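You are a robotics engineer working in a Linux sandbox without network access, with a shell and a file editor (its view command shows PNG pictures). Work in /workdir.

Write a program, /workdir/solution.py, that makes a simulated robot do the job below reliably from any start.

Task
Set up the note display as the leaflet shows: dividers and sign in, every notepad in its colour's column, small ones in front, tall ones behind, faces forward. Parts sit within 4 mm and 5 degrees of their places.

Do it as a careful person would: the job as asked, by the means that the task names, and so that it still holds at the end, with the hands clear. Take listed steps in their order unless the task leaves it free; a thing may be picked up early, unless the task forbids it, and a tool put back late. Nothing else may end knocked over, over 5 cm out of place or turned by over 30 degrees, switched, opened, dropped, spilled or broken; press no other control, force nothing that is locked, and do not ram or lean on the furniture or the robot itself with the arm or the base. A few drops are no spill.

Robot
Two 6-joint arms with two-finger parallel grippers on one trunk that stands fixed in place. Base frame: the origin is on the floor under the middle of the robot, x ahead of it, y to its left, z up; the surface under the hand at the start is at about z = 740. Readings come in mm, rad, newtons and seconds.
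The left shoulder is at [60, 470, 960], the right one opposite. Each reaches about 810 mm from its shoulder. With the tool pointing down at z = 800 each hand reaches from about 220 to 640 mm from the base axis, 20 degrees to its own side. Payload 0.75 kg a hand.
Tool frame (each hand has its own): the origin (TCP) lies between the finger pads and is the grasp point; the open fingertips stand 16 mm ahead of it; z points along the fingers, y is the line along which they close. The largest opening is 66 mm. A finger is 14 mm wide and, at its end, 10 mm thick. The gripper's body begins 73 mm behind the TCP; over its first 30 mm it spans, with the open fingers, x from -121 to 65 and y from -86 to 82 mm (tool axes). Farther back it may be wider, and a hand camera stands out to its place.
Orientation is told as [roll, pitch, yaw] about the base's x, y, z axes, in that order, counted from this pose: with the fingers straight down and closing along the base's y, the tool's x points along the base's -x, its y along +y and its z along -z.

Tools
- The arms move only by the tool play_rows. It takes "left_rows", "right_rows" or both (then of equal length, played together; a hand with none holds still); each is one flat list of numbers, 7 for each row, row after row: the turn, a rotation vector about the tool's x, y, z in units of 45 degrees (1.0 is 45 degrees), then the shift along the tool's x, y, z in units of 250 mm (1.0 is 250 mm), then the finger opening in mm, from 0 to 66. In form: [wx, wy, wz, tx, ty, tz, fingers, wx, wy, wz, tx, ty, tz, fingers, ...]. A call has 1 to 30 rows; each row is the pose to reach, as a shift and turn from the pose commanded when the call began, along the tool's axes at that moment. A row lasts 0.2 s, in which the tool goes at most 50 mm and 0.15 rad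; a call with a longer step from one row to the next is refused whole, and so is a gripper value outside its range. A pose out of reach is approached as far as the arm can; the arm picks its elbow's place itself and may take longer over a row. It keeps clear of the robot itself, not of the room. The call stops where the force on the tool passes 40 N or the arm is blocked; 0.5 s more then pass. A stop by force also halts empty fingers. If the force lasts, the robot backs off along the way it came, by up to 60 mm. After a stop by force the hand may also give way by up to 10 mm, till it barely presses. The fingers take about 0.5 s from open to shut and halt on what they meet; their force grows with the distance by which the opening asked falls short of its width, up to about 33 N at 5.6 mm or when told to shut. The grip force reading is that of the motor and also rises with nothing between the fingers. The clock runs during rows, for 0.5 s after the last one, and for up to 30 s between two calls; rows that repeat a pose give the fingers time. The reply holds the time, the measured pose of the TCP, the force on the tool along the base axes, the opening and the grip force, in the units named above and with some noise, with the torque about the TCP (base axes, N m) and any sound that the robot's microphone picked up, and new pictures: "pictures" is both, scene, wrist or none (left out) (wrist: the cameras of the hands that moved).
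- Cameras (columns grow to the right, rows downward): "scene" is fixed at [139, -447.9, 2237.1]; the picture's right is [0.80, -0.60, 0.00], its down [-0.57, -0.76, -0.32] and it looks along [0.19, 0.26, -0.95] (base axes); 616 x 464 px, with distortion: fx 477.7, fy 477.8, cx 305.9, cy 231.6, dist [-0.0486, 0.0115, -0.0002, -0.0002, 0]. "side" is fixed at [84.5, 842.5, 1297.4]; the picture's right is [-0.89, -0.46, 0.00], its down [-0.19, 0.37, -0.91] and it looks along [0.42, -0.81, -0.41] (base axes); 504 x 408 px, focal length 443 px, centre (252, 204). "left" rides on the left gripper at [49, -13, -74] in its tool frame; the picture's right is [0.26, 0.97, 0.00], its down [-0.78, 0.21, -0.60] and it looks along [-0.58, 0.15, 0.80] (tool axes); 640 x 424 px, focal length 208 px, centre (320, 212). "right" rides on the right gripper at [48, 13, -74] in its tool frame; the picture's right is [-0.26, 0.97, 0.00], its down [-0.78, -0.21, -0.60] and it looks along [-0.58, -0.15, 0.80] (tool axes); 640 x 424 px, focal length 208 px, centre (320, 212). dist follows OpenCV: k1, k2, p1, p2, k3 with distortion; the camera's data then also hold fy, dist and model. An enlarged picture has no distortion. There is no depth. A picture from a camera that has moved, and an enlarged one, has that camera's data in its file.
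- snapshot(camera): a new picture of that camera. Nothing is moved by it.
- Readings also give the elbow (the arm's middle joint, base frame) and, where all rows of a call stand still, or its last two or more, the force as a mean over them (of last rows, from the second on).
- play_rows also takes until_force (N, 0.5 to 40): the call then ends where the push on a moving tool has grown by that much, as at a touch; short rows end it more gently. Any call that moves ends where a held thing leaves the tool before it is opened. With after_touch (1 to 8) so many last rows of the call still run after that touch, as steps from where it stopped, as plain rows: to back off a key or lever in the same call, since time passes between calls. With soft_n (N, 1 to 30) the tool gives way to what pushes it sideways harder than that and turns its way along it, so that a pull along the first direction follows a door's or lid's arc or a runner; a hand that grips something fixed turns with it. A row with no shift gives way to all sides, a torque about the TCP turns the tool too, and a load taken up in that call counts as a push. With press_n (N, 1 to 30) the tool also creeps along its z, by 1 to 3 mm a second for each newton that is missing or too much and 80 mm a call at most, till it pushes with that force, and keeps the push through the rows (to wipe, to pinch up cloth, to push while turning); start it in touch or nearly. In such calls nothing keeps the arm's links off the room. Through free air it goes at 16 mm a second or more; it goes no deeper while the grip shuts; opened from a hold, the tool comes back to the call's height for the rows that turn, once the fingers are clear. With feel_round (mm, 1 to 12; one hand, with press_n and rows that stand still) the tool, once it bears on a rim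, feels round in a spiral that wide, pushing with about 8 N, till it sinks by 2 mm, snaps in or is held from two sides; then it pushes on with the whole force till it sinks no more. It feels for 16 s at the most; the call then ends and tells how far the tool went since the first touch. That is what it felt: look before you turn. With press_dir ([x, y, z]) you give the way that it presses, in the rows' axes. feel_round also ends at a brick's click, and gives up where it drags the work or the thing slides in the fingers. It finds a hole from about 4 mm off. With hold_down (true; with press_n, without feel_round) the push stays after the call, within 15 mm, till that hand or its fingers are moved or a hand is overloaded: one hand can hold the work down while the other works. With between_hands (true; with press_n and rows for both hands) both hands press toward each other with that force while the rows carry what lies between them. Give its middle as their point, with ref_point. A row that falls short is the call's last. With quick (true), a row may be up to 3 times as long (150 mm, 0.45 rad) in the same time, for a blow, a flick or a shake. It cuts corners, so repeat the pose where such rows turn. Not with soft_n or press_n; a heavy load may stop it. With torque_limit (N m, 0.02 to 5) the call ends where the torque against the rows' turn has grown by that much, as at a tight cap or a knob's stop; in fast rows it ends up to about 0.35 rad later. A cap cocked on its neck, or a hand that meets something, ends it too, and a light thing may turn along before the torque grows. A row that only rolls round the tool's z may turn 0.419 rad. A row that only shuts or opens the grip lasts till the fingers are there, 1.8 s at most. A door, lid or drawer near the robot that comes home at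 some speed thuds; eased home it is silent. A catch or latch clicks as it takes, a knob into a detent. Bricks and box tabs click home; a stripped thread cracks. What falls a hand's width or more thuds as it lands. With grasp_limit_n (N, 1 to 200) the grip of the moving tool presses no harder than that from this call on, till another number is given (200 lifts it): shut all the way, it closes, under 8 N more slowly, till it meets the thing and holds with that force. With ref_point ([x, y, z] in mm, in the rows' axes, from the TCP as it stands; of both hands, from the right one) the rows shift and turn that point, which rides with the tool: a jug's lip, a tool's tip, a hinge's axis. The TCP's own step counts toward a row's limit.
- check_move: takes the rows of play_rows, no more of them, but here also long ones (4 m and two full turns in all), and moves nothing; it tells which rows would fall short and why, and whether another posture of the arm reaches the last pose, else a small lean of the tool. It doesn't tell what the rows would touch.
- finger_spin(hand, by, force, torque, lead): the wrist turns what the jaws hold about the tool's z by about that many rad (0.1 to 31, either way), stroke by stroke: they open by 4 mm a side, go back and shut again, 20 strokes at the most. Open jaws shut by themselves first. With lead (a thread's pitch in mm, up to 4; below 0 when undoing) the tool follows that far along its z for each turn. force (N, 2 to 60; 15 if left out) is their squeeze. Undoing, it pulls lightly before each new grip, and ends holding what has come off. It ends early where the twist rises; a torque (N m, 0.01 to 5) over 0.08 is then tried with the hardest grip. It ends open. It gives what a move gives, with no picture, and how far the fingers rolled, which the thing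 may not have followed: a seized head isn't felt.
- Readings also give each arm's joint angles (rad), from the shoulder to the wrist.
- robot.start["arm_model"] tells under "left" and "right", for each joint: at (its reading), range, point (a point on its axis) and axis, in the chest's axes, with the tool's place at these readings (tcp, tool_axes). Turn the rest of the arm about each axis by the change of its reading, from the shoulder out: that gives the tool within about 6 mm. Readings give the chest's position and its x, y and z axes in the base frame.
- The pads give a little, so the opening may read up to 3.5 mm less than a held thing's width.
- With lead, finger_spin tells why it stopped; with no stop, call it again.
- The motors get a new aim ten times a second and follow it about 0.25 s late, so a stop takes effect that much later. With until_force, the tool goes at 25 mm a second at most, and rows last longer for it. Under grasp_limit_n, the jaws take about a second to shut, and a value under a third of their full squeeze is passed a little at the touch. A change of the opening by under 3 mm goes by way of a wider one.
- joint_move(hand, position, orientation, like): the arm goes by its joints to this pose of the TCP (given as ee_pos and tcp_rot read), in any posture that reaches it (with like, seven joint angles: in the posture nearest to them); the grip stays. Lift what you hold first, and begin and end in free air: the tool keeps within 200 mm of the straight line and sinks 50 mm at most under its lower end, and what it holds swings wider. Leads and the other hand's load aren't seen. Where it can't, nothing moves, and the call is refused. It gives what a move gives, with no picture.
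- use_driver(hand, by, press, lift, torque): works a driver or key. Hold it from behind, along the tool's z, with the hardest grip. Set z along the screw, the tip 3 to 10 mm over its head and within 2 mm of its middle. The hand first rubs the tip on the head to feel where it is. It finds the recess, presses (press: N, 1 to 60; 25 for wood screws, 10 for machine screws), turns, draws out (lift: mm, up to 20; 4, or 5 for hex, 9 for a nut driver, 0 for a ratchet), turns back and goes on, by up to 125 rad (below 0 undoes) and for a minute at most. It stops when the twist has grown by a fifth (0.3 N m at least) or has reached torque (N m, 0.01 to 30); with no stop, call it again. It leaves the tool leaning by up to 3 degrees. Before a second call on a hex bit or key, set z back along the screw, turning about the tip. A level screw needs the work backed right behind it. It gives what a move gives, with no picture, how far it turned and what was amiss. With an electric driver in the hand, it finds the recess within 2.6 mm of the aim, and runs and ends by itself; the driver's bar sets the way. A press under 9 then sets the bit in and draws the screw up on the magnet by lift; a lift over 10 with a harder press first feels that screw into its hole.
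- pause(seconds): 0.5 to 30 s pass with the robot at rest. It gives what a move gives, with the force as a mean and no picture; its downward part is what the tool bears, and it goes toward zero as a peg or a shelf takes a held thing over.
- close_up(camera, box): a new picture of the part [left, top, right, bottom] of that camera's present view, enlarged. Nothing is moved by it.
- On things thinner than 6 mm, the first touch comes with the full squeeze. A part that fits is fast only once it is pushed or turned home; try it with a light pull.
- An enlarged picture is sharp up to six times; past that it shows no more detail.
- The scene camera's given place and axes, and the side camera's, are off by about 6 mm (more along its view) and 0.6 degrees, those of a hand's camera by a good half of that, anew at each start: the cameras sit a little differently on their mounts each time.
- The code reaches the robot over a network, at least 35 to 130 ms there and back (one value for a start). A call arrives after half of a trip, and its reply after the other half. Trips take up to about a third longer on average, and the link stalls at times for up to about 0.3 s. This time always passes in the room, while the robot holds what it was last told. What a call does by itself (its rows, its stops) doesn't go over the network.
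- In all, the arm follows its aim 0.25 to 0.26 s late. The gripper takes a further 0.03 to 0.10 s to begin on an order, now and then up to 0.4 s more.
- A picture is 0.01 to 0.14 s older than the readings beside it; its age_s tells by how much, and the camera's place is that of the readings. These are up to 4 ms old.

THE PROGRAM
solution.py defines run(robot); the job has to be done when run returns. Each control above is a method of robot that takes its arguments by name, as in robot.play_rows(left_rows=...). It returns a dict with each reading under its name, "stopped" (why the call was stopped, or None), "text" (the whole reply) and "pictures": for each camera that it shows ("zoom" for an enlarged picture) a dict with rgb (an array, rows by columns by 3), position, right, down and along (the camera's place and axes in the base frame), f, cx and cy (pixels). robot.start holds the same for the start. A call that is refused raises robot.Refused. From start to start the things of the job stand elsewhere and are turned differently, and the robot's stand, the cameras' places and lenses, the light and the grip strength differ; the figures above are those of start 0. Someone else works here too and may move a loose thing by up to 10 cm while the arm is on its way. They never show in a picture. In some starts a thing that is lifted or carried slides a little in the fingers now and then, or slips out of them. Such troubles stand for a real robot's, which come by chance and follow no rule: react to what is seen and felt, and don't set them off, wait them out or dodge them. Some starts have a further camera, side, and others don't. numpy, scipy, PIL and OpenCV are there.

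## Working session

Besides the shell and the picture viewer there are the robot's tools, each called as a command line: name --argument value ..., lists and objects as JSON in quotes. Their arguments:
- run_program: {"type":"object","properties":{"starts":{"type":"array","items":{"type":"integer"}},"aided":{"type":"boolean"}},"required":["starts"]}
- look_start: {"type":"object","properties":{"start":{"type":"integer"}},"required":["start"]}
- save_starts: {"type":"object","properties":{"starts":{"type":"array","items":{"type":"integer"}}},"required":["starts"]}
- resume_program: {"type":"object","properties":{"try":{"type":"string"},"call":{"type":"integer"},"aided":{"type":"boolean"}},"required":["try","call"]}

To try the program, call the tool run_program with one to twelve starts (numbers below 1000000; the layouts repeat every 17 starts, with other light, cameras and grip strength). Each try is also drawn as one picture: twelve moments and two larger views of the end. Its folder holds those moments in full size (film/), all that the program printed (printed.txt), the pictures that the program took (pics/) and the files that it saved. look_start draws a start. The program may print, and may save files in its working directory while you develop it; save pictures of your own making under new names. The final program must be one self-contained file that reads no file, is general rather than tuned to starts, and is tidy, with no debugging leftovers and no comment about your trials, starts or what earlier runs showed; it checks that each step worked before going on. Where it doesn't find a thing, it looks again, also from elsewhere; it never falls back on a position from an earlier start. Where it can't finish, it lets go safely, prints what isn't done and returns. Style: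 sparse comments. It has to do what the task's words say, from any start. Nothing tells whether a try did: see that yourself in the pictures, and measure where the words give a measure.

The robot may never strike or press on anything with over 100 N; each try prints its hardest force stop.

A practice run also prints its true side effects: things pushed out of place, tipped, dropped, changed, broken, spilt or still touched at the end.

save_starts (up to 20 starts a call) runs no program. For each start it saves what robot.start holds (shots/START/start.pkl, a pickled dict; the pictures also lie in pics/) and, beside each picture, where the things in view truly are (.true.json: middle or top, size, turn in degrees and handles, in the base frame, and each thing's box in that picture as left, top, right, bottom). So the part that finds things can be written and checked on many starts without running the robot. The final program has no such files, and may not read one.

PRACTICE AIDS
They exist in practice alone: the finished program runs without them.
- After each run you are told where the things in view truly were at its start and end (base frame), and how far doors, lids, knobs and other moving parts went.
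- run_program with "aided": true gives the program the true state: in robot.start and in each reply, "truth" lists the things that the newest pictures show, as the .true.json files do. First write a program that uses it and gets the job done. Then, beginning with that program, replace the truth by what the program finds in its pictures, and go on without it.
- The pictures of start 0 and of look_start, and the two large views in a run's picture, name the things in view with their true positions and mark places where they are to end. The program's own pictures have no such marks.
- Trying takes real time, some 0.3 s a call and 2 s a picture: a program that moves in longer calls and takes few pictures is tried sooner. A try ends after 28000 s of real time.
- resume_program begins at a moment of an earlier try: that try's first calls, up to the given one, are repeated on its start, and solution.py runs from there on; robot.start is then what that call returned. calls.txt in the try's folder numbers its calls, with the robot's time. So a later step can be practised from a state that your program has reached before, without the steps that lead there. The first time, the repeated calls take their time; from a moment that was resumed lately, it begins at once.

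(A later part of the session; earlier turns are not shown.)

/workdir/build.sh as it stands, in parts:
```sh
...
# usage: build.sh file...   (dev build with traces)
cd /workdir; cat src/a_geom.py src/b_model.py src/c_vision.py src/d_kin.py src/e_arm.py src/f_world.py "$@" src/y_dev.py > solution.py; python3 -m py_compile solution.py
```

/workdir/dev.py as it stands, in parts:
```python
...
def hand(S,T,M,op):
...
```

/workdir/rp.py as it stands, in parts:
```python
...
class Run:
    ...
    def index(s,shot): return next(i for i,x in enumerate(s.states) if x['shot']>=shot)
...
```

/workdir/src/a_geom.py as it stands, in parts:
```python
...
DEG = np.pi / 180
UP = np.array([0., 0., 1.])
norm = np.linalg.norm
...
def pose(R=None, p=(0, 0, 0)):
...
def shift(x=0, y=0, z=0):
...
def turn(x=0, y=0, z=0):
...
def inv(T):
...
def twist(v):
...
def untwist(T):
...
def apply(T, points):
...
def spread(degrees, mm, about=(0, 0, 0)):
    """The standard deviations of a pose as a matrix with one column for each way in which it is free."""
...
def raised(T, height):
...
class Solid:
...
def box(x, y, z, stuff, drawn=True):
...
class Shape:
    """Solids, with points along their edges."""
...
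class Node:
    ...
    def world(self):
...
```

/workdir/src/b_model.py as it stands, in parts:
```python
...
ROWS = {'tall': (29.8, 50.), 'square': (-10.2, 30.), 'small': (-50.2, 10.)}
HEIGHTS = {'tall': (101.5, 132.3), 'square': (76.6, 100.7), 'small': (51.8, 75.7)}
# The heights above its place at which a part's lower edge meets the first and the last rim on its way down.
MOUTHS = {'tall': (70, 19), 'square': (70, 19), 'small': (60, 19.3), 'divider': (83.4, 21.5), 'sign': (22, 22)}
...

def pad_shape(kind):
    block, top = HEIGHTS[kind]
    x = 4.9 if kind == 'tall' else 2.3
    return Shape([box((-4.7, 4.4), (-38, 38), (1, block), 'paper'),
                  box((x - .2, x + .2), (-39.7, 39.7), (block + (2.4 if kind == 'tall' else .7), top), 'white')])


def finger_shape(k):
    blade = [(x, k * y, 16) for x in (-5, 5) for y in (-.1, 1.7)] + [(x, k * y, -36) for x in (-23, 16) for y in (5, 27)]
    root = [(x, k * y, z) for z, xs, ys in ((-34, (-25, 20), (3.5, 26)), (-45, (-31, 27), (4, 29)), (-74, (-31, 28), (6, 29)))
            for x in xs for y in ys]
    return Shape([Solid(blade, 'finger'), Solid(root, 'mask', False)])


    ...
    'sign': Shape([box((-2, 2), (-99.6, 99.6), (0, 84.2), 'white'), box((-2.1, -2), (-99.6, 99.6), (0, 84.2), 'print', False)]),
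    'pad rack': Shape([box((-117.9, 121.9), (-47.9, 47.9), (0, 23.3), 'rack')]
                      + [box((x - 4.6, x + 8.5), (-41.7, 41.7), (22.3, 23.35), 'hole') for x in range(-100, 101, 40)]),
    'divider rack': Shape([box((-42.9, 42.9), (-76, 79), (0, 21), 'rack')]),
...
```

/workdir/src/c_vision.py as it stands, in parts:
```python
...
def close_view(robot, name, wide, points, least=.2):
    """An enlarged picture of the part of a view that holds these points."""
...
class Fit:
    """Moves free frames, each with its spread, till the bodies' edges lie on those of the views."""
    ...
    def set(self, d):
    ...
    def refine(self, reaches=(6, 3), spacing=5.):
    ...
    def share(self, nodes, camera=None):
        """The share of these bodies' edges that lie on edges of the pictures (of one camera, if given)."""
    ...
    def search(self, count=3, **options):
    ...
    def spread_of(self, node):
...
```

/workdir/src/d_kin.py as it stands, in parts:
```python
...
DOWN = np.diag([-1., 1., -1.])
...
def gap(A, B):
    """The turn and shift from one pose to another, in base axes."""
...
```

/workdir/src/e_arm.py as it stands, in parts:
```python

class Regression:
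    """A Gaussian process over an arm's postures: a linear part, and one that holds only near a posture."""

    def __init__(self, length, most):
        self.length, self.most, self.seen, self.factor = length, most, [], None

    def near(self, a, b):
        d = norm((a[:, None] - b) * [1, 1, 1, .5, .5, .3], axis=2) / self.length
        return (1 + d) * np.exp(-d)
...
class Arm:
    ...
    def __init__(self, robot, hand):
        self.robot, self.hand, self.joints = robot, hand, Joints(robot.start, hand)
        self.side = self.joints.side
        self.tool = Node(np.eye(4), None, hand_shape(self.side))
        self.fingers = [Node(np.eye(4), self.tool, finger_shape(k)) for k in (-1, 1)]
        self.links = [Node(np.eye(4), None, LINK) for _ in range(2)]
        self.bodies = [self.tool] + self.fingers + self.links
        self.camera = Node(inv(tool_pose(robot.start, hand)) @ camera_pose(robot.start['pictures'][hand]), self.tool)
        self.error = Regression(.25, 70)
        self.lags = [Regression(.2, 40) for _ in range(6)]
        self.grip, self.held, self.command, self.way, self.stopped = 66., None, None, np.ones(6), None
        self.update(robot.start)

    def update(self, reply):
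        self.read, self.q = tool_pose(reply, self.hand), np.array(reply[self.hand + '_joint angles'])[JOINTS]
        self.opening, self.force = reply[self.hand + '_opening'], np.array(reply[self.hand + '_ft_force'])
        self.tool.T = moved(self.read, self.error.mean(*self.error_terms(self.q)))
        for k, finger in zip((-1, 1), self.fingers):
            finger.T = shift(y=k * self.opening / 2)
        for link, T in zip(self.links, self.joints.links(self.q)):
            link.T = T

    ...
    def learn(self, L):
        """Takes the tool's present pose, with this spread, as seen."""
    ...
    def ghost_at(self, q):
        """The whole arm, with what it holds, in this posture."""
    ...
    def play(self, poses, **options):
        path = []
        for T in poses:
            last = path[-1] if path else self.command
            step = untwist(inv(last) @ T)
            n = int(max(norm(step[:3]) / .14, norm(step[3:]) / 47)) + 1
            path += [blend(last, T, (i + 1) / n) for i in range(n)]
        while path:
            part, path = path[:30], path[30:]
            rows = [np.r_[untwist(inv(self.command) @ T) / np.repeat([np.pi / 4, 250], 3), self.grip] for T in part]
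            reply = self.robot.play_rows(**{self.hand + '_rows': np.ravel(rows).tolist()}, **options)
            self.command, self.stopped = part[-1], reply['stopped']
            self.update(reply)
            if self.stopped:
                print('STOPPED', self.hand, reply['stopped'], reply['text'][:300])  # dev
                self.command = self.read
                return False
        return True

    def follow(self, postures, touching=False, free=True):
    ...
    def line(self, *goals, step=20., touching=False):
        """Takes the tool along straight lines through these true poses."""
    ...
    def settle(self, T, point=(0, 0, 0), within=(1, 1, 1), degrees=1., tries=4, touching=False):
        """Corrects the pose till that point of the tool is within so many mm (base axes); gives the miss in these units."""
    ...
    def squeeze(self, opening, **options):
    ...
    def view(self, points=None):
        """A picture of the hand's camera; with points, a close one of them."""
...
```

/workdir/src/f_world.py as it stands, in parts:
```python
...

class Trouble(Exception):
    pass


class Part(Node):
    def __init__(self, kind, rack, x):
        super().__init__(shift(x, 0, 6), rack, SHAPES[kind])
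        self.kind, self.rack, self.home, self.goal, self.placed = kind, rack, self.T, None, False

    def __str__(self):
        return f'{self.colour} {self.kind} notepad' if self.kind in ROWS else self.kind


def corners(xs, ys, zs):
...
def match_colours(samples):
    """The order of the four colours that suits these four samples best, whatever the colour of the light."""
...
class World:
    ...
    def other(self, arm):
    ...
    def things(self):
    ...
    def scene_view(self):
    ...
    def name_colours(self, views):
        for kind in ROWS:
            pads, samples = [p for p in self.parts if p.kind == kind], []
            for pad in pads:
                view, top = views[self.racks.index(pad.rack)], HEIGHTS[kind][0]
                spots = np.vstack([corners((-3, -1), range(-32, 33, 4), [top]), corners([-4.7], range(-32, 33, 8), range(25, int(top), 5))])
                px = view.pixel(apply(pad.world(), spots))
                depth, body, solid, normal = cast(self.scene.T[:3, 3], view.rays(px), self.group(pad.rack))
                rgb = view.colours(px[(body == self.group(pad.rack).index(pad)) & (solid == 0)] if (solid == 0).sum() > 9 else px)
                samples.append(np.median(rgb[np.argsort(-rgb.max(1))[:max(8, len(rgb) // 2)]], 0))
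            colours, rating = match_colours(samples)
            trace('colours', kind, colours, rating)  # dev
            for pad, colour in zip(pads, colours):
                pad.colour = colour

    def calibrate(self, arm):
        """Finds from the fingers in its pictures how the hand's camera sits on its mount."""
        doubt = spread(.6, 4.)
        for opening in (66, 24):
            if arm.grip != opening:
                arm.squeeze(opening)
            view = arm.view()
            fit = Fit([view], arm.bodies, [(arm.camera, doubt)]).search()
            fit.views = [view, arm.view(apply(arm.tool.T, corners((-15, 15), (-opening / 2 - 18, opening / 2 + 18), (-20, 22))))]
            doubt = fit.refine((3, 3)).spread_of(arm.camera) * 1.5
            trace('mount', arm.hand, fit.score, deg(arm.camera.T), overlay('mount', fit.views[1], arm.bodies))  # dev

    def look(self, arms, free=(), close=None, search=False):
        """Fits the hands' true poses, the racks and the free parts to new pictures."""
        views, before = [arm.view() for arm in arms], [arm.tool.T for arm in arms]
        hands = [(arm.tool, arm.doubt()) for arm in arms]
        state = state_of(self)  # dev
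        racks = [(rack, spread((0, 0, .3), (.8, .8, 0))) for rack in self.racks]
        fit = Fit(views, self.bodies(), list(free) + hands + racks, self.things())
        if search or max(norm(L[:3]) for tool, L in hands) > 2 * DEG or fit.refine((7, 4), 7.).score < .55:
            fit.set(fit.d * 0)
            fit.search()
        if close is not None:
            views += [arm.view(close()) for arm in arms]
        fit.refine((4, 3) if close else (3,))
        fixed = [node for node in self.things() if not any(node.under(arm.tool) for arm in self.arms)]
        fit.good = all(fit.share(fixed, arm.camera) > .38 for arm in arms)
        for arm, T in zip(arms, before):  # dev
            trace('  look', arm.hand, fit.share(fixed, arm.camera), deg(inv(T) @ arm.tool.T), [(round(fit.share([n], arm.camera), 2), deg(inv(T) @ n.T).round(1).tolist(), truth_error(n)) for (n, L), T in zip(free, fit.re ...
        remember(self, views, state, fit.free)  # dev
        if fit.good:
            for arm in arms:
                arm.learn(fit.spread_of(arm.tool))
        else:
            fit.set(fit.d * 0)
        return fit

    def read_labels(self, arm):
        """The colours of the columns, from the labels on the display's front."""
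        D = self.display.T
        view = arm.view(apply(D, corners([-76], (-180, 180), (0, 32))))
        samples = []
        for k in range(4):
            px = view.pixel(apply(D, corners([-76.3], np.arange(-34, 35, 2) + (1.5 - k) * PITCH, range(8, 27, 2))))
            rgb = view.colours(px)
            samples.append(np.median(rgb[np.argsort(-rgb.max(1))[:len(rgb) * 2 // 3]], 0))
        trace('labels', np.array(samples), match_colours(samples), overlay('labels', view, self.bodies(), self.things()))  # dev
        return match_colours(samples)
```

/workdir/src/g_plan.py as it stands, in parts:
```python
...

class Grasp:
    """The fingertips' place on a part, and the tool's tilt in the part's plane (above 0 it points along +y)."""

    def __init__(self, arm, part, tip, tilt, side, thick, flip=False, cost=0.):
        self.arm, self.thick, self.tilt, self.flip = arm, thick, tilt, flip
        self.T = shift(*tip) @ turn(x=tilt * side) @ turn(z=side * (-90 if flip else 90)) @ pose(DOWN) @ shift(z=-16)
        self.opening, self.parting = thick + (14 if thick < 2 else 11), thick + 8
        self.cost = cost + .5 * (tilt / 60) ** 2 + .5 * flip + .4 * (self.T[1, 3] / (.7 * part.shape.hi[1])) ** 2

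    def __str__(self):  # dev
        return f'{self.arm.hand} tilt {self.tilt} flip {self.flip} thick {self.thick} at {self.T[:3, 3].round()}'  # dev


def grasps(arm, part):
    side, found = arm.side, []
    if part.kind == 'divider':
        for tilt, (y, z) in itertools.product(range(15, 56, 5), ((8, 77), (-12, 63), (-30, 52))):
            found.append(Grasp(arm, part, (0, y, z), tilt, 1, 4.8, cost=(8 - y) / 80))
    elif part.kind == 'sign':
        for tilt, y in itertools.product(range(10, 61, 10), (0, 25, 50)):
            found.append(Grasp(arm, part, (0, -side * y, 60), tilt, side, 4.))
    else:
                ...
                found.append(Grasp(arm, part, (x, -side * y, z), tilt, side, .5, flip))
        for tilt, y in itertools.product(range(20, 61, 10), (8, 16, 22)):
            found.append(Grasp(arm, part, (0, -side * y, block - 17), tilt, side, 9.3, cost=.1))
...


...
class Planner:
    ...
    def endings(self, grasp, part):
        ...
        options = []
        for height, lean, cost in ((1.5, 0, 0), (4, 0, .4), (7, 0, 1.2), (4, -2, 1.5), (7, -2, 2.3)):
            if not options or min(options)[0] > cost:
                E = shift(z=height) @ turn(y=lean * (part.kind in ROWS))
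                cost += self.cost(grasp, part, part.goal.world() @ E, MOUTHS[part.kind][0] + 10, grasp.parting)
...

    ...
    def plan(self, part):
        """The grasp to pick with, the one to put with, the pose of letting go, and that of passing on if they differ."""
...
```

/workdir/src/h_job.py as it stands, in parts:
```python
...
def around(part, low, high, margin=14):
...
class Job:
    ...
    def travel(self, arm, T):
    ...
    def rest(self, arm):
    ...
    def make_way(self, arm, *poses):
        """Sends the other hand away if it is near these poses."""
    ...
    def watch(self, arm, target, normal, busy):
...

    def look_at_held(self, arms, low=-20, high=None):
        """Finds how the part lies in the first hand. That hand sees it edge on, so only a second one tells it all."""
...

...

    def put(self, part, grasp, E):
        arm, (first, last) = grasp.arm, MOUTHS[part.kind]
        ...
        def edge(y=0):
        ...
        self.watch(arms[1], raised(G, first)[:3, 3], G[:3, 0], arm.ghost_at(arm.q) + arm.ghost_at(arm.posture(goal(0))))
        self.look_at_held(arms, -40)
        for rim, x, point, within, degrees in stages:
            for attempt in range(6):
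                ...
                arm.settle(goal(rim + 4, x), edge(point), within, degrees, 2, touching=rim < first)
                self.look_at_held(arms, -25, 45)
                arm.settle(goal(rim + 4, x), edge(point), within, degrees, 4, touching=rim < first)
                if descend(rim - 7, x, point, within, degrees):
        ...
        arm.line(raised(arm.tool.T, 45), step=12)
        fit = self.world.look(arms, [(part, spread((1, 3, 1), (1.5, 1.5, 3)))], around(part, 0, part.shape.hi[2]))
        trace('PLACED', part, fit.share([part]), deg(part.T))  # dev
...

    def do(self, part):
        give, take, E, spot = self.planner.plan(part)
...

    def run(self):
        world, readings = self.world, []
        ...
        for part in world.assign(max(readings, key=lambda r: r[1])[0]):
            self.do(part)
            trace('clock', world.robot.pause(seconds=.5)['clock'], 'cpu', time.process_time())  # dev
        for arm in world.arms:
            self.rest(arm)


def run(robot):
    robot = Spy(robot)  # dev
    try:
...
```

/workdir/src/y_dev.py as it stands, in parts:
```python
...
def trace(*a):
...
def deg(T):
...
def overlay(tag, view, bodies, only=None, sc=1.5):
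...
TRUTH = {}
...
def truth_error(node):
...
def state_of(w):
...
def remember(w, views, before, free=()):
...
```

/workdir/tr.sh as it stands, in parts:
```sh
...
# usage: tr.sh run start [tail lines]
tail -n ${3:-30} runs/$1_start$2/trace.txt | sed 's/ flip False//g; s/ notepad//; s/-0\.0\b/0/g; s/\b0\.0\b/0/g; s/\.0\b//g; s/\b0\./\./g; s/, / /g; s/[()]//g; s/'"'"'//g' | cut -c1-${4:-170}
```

View /workdir/v/m.png

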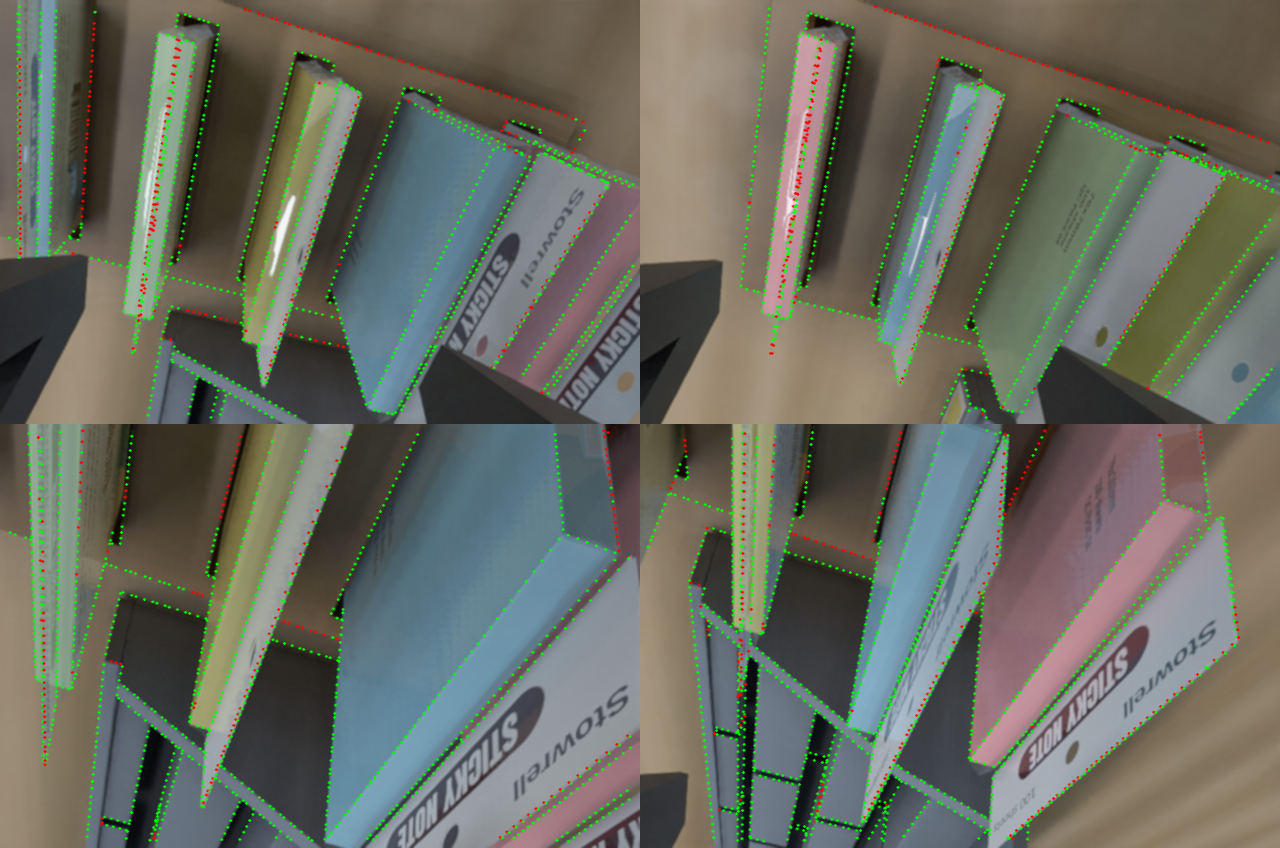

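```bash
cd /workdir; python3 - <<'E'
def sub(f,a,b,n=1):
    s=open(f).read(); assert s.count(a)>=1,(f,a); open(f,'w').write(s.replace(a,b) if n==0 else s.replace(a,b,n))
def cut(f,a,b,new):
    s=open(f).read(); i=s.index(a); j=s.index(b,i) if b else len(s); open(f,'w').write(s[:i]+new+s[j:])
f='src/b_model.py'
sub(f,"HEIGHTS = {'tall': (101.5, 132.3), 'square': (76.6, 100.7), 'small': (51.8, 75.7)}\n",
"# The top of the paper, and x and z of the header card's lower and upper edge.\nBLOCKS = {'tall': 101.6, 'square': 76.7, 'small': 51.7}\nHEADERS = {'tall': ((5.1, 103.8), (5.1, 132.1)), 'square': ((1, 79), (2.6, 100.2)), 'small': ((1, 54.1), (2.6, 75.3))}\n")
cut(f,"def pad_shape","def finger_shape",'''def pad_shape(kind):
    return Shape([box((-4.55, 4.55), (-38, 38), (1, BLOCKS[kind]), 'paper'),
                  Solid([(x + d, y, z) for x, z in HEADERS[kind] for d in (-.2, .2) for y in (-39.7, 39.7)], 'white')])


''')
sub(f,"box((-117.9, 121.9)","box((-117.9, 122.2)"); sub(f,"(x - 4.6, x + 8.5), (-41.7, 41.7)","(x - 7, x + 7), (-41.6, 41.6)")
sub('src/f_world.py',"HEIGHTS[kind][0]","BLOCKS[kind]")
f='src/g_plan.py'
cut(f,"class Grasp:","    def __str__",'''class Grasp:
    """The fingertips' place on a part, and the tool's tilt in the part's plane (above 0 it points along +y)."""

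    def __init__(self, arm, part, tip, tilt, side, thick, flip=False, lean=0., cost=0.):
        self.arm, self.thick = arm, thick
        self.tilt, self.flip = tilt, flip  # dev
        self.T = (shift(*tip) @ turn(y=lean) @ turn(x=tilt * side) @ turn(z=side * (-90 if flip else 90))
                  @ pose(DOWN) @ shift(z=-16))
        self.opening, self.parting = thick + (14 if thick < 2 else 11), thick + 8
        self.cost = cost + .5 * (tilt / 60) ** 2 + .5 * flip + .4 * (self.T[1, 3] / (.7 * part.shape.hi[1])) ** 2

''')
cut(f,"        block, top = HEIGHTS","        for tilt, y in itertools.product(range(20",'''        block, ((x0, z0), (x1, top)) = BLOCKS[part.kind], HEADERS[part.kind]
        slope = (x1 - x0) / (top - z0)
        for tilt, y, flip in itertools.product(range(0, 61, 10), (-10, 0, 10, 20), (False, True)):
            if tilt <= 20 or not flip:
                z = max(block + 6 + 4 * np.sin(tilt * DEG), top - 8 - 18 * np.cos(tilt * DEG))
                found.append(Grasp(arm, part, (x0 + slope * (z - z0), -side * y, z), tilt, side, .5, flip, slope / DEG))
''')
sub(f,"for height, lean, cost in ((1.5, 0, 0), (4, 0, .4), (7, 0, 1.2), (4, -2, 1.5), (7, -2, 2.3)):\n            if not options or min(options)[0] > cost:\n                E = shift(z=height) @ turn(y=lean * (part.kind in ROWS))",
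"most = {'tall': 2, 'square': 3.5, 'small': 4.5}.get(part.kind, 0)\n        for height, lean, cost in ((1.5, 0, 0), (4, 0, .4), (2.5, .55, .6), (7, 0, 1.2), (4, 1, 1.6), (7, .55, 1.8), (7, 1, 2.4)):\n            if not options or min(options)[0] > cost:\n                E = shift(z=height) @ turn(y=-lean * most)")
f='src/e_arm.py'
sub(f,"        self.update(robot.start)\n","        self.empty_force = 0.\n        self.update(robot.start)\n")
sub(f,"self.opening, self.force = reply[self.hand + '_opening'], np.array(reply[self.hand + '_ft_force'])","self.opening, self.force = reply[self.hand + '_opening'], reply[self.hand + '_finger_force']")
sub(f,"""                print('STOPPED', self.hand, reply['stopped'], reply['text'][:300])  # dev
                self.command = self.read
                return False
        return True
""","""                trace('STOPPED', self.hand, reply['stopped'], reply['text'][:300])  # dev
                self.command = self.read
            if self.held and not self.grips():
                raise Lost(f'the {self.held} slipped out of the fingers')
            if self.stopped:
                return False
        return True

    def grips(self):
        \"\"\"Whether the shut fingers have something between them. A card is too thin to show in the opening.\"\"\"
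        return self.opening > 2 or self.force > self.empty_force * 1.08
""")
sub(f,"class Regression:","class Trouble(Exception):\n    pass\n\n\nclass Lost(Trouble):\n    pass\n\n\nclass Regression:")
f='src/f_world.py'
sub(f,"class Trouble(Exception):\n    pass\n\n\n","")
sub(f,"overlay('mount', fit.views[1], arm.bodies))  # dev\n","overlay('mount', fit.views[1], arm.bodies))  # dev\n        arm.squeeze(0)\n        arm.squeeze(0)\n        arm.empty_force = arm.force\n        trace('empty', arm.force, arm.opening)  # dev\n")
cut(f,"    def look(self","    def read_labels",'''    def look(self, arms, part=None, doubt=None, close=None, search=False):
        """Fits the hands' true poses, the racks and, within its spread of doubt, one part to new pictures."""
        views, bodies = [arm.view() for arm in arms], self.bodies()
        before, state = [arm.tool.T for arm in arms], state_of(self)  # dev
        fixed = [node for node in self.things() if node is not part and not any(node is arm.held for arm in self.arms)]
        frames = [(arm.tool, arm.doubt()) for arm in arms] + [(rack, spread((0, 0, .3), (.8, .8, 0))) for rack in self.racks]
        loose = [(part, doubt)] if part else []
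        fit, scenery = Fit(views, bodies, frames + loose, self.things()), Fit(views, bodies, frames, fixed)
        if search or max(norm(L[:3]) for tool, L in frames) > 2 * DEG or scenery.refine((7, 4), 7.).score < .55:
            scenery.set(scenery.d * 0)
            scenery.search()
        if close is not None:
            views += [arm.view(close()) for arm in arms]
            scenery.refine((4,), 7.)
        fit.set(np.r_[scenery.d, Fit(views, bodies, loose, [part]).search().d if part else []])
        fit.refine((3,))
        fit.good = all(fit.share(fixed, arm.camera) > .38 for arm in arms)
        for arm, T in zip(arms, before):  # dev
            trace('  look', arm.hand, fit.share(fixed, arm.camera), deg(inv(T) @ arm.tool.T), [(round(fit.share([n], arm.camera), 2), deg(inv(fit.rest[-1]) @ n.T).round(1).tolist(), truth_error(n)) for n, L in loose], overlay(arm.hand, views[arms.index(arm) - len(arms)], self.bodies(), self.things()))  # dev
        remember(self, views, state, fit.free)  # dev
        if fit.good:
            for arm in arms:
                arm.learn(fit.spread_of(arm.tool))
        else:
            fit.set(fit.d * 0)
        return fit

''')
sub(f,"trace('labels', np.array(samples), match_colours(samples),","trace('labels', *match_colours(samples),")
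f='src/h_job.py'
cut(f,"    def look_at_held","    def put(",'''    def look_at_held(self, arms, low=-20, high=None, moved=False):
        """Finds how the part lies in the first hand. That hand sees it edge on, so only a second one tells it all."""
        part = arms[0].held
        grip, before = inv(part.T)[:3, 3], part.T
        close = around(part, low, part.shape.hi[2] if high is None else high)
        if len(arms) == 1:
            if self.world.look(arms, part, spread((.3, .7, .7), (.4, .3, 1), grip), close).share([part]) < .6:
                part.T = before
            return
        usual = spread((2, 1.2, 1), (.5, 2, 2), grip) if moved else spread((1, .7, .7), (.4, 1, 1), grip)
        for doubt, enough in ((usual, .62), (spread((10, 1.5, 1.5), (.7, 7, 8), grip), .45)):
            part.T = before
            fit = self.world.look(arms, part, doubt, close)
            if fit.good and fit.share([part], arms[1].camera) > enough:
                return
        raise Trouble(f'the {part} is not seen in the hand')

    def close_in(self, arms, part, grasp, back, doubt):
        """Brings the open fingers from a little way off to their place on the part, and shuts them."""
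        arm = grasp.arm

        def goal(distance=0):
            return shift(*back * distance) @ part.world() @ grasp.T

        arm.grip = grasp.opening
        self.travel(arm, goal(55))
        for _ in range(3):
            before = inv(arm.tool.T) @ goal()
            fit = self.world.look(arms, part, doubt, around(part, 15, part.shape.hi[2]))
            if not fit.good or fit.share([part], arm.camera) < .42:
                raise Lost(f'the {part} is not where it was')
            change = gap(before, inv(arm.tool.T) @ goal())
            arm.line(goal(36))
            if norm(change[3:]) < 3 and norm(change[:3]) < 2 * DEG:
                break
        arm.settle(goal(36), (0, 0, 16), (1.5, 2, 4), 1.5, 2)
        arm.line(goal(2), step=12)
        arm.settle(goal(), (0, 0, 10), (1.2, .8, 1.3) if part.kind in ('divider', 'sign') else (.8, 1.6, 1.3), .8, 4)
        arm.squeeze(0)
        trace('CLOSED', part, arm.opening, arm.force, deg(inv(goal()) @ arm.tool.T))  # dev
        if abs(arm.opening - grasp.thick) > 1.8 or not arm.grips():
            raise Lost(f'the fingers did not shut on the {part} as they should')
        off = untwist(inv(grasp.T) @ inv(part.world()) @ arm.tool.T) * [0, 1, 0, 1, 0, 1]
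        part.parent, part.T, arm.held = arm.tool, inv(grasp.T @ twist(off)), part

    def pick(self, part, grasp):
        """Takes the part and draws it straight up out of its slot."""
        arm = grasp.arm
        self.make_way(arm, part.world() @ grasp.T, arm.tool.T)
        self.close_in([arm], part, grasp, UP, spread((.3, 1.5, .7), (1, .7, .3)))
        within = (.7, 1.2, 5) if part.kind in ROWS else (1.2, .7, 5)
        for height in (11, 24, 45):
            def goal():
                return raised(part.rack.T @ part.home, height) @ inv(part.T)

            arm.line(goal(), step=4)
            if height == 11:
                self.look_at_held([arm])
            if height < 45:
                arm.settle(goal(), part.T[:3, 3], within, 1., 3, touching=height < 20)
        self.look_at_held([arm])
        trace('INHAND', arm.force, deg(grasp.T @ part.T), deg(inv(part.rack.T @ part.home) @ part.world()))  # dev

    def pass_on(self, part, give, take, spot):
        giver, taker = give.arm, take.arm
        self.make_way(giver, spot @ give.T)
        self.travel(giver, spot @ inv(part.T))
        self.watch(taker, apply(spot, (0, 0, part.shape.hi[2] / 2)), spot[:3, 0], giver.ghost_at(giver.q))
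        self.look_at_held([giver, taker], moved=True)
        trace('INHAND', giver.force, deg(give.T @ part.T))  # dev
        self.close_in([taker, giver], part, take, -(part.world() @ take.T)[:3, 2], spread((.3, .7, .7), (.5, .4, .7), give.T[:3, 3]))
        giver.held = None
        giver.squeeze(give.opening + 6)
        giver.line(giver.tool.T @ shift(z=-75), step=15)

''')
sub(f,"        self.look_at_held(arms, -40)\n","        self.look_at_held(arms, -40, moved=True)\n        trace('INHAND', arm.force, deg(grasp.T @ part.T))  # dev\n")
sub(f,"                self.look_at_held(arms, -25, 45)\n                trace('BLOCKED'","                self.look_at_held(arms, -25, 45, moved=True)\n                trace('BLOCKED'")
sub(f,"self.world.look(arms, [(part, spread((1, 3, 1), (1.5, 1.5, 3)))], around","self.world.look(arms, part, spread((1, 3, 1), (1.5, 1.5, 3)), around")
cut(f,"    def do(self","    def run(",'''    def seek(self, part):
        """Clears the hands and looks for a part that was lost."""
        for arm in self.world.arms:
            arm.held = None
            if arm.grip < 20:
                arm.squeeze(16)
                arm.line(raised(arm.tool.T, 30))
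        W = part.world()
        for arm in self.world.arms:
            self.rest(arm)
        scene = self.world.scene_view()  # dev
        overlay('lost', close_view(self.world.robot, 'scene', scene, apply(W, corners((-150, 150), (-150, 150), (-100, 50)))), self.world.bodies(), [part])  # dev
        arm = self.world.left if part.rack.T[1, 3] > self.world.display.T[1, 3] else self.world.right
        part.parent, part.T = part.rack, part.home
        self.watch(arm, apply(part.world(), (0, 0, 60)), part.world()[:3, 0], self.world.other(arm).bodies)
        fit = self.world.look([arm], part, spread((1, 4, 1), (1.5, 1.5, 1)), around(part, 0, part.shape.hi[2], 40))
        if fit.share([part]) < .55:
            part.T = shift(z=-500)  # dev
            raise Trouble(f'the {part} was lost')

    def do(self, part):
        for _ in range(4):
            give, take, E, spot = self.planner.plan(part)
            try:
                self.pick(part, give)
                if spot is not None:
                    self.pass_on(part, give, take, spot)
                return self.put(part, take, E)
            except Lost as lost:
                trace('LOST', lost, [(a.force, a.opening) for a in self.world.arms], deg(inv(part.rack.T @ part.home) @ part.world()), TRUTH['n'])  # dev
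                self.seek(part)
        raise Trouble(f'the {part} could not be held')

''')
sub(f,"            self.do(part)\n","""            try:
                self.do(part)
            except Trouble as trouble:
                trace('TROUBLE', trouble, TRUTH['n'])  # dev
                print('Not done:', trouble)
                if any(arm.held for arm in world.arms):
                    return
""")
sub(f,"'cpu', time.process_time())","'cpu', time.process_time(), 'call', TRUTH['n'])")
E
./build.sh src/g_plan.py src/h_job.py; python3 sim.py 0 2 | grep -v "post\|slow" | sed 's/ flip False//g; s/notepad//; s/thick //g' | cut -c1-150
```

```text
start 0 [525. -90.]
PLAN divider 1.34 | right tilt 50 4.8 at [  0. -24.  73.] |  | [0.0, 1.5] 
PLAN divider 0.93 | right tilt 25 4.8 at [ 0.  1. 92.] |  | [0.0, 1.5] 
PLAN divider 0.03 | right tilt 15 4.8 at [ 0.  4. 92.] |  | [0.0, 1.5] 
PLAN yellow tall  4.73 | right tilt 40 0.5 at [  5. -20. 123.] | left tilt 60 0.5 at [  5.  34. 123.] | [0.0, 1.5] [425.0, -60.0, 872.5]
PLAN blue tall  6.11 | left tilt 60 0.5 at [  5.  24. 123.] | right tilt 50 0.5 at [  5. -32. 123.] | [0.0, 1.5] [425.0, -60.0, 872.5]
PLAN green tall  0.42 | right tilt 50 0.5 at [  5.  -2. 123.] |  | [0.0, 1.5] 
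PLAN pink tall  4.53 | left tilt 40 9.3 at [ 0. 18. 97.] | right tilt 60 0.5 at [  5. -24. 123.] | [0.0, 1.5] [425.0, 20.0, 872.5]
PLAN yellow square  1.3 | left tilt 40 0.5 at [ 2. 30. 97.] |  | [-1.9, 2.5] 
PLAN blue square  3.46 | right tilt 30 0.5 at [  2. -28.  99.] |  | [-3.5, 4.0] 
PLAN green square  6.68 | left tilt 50 0.5 at [ 2. 32. 96.] | right tilt 20 flip True 0.5 at [  3. -25.  99.] | [-3.5, 4.0] [390.0, -60.0, 894.9]
PLAN pink square  0.78 | right tilt 10 0.5 at [ 3. -3. 99.] |  | [-1.9, 2.5] 
PLAN yellow small  5.0 | right tilt 40 0.5 at [  2. -20.  72.] | left tilt 60 0.5 at [ 2. 34. 69.] | [0.0, 1.5] [425.0, -60.0, 912.3]
PLAN blue small  5.79 | left tilt 40 0.5 at [ 2. 20. 72.] |  | [-4.5, 4.0] 
PLAN green small  1.53 | right tilt 0 0.5 at [ 2.  0. 74.] |  | [-2.5, 2.5] 
PLAN pink small  1.4 | right tilt 60 0.5 at [  2. -34.  69.] |  | [0.0, 1.5] 
PLAN sign 5.22 | left tilt 20 4.0 at [ 0. 30. 75.] | right tilt 60 4.0 at [  0. -64.  68.] | [0.0, 1.5] [390.0, 20.0, 906.1]
start 2 [ 475. -190.]
PLAN divider 0.69 | right tilt 30 4.8 at [ 0.  0. 91.] |  | [0.0, 1.5] 
PLAN divider 0.67 | right tilt 30 4.8 at [ 0.  0. 91.] |  | [0.0, 1.5] 
PLAN divider 0.03 | right tilt 15 4.8 at [ 0.  4. 92.] |  | [0.0, 1.5] 
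PLAN yellow tall  0.44 | right tilt 40 0.5 at [  5. -20. 123.] |  | [0.0, 1.5] 
PLAN blue tall  4.56 | left tilt 60 0.5 at [  5.  24. 123.] | right tilt 40 0.5 at [  5. -30. 123.] | [0.0, 1.5] [375.0, -60.0, 872.5]
PLAN green tall  0.02 | right tilt 10 0.5 at [  5.  -3. 124.] |  | [0.0, 1.5] 
PLAN pink tall  4.56 | left tilt 60 0.5 at [  5.  24. 123.] | right tilt 40 0.5 at [  5. -30. 123.] | [0.0, 1.5] [375.0, -60.0, 872.5]
PLAN yellow square  1.49 | left tilt 50 0.5 at [ 2. 32. 96.] |  | [-1.9, 2.5] 
PLAN blue square  0.78 | right tilt 10 0.5 at [ 3. -3. 99.] |  | [-1.9, 2.5] 
PLAN green square  5.77 | left tilt 60 0.5 at [ 2. 34. 94.] | right tilt 10 flip True 0.5 at [  3. -23.  99.] | [-1.9, 2.5] [340.0, -60.0, 894.9]
PLAN pink square  0.78 | right tilt 10 0.5 at [ 3. -3. 99.] |  | [-1.9, 2.5] 
PLAN yellow small  1.66 | right tilt 0 0.5 at [  2. -10.  74.] |  | [-4.5, 4.0] 
PLAN blue small  5.81 | right tilt 40 0.5 at [ 2. -0. 72.] |  | [-4.5, 4.0] 
PLAN green small  1.53 | right tilt 0 0.5 at [ 2.  0. 74.] |  | [-2.5, 2.5] 
PLAN pink small  1.69 | right tilt 30 0.5 at [  2. -28.  74.] |  | [-2.5, 2.5] 
PLAN sign 3.89 | left tilt 60 4.0 at [ 0. 39. 68.] | right tilt 30 4.0 at [  0. -33.  74.] | [0.0, 1.5] [375.0, -60.0, 906.1]
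```

```bash
cd /workdir; ls; wc -l src/*.py solution.py; cat build.sh
```

```text
D.pkl
G.pkl
G2.pkl
__pycache__
ba2.py
build.sh
dev.py
mont.py
pics
plt.py
rec006.pkl
rp.py
runs
shots
sim.py
solution.py
src
src_v1
start0
tr.sh
v
vw.py
   161 src/a_geom.py
    72 src/b_model.py
    29 src/b_model_param.py
   331 src/c_vision.py
    91 src/d_kin.py
   253 src/e_arm.py
   186 src/f_world.py
   178 src/g_plan.py
   231 src/h_job.py
   205 src/t_scan.py
    46 src/t_test1.py
    32 src/t_test2.py
    41 src/x_base.py
    57 src/y_dev.py
  1560 solution.py
  3473 total
#!/bin/bash
# usage: build.sh file...   (dev build with traces)
cd /workdir; cat src/a_geom.py src/b_model.py src/c_vision.py src/d_kin.py src/e_arm.py src/f_world.py "$@" src/y_dev.py > solution.py; python3 -m py_compile solution.py
```

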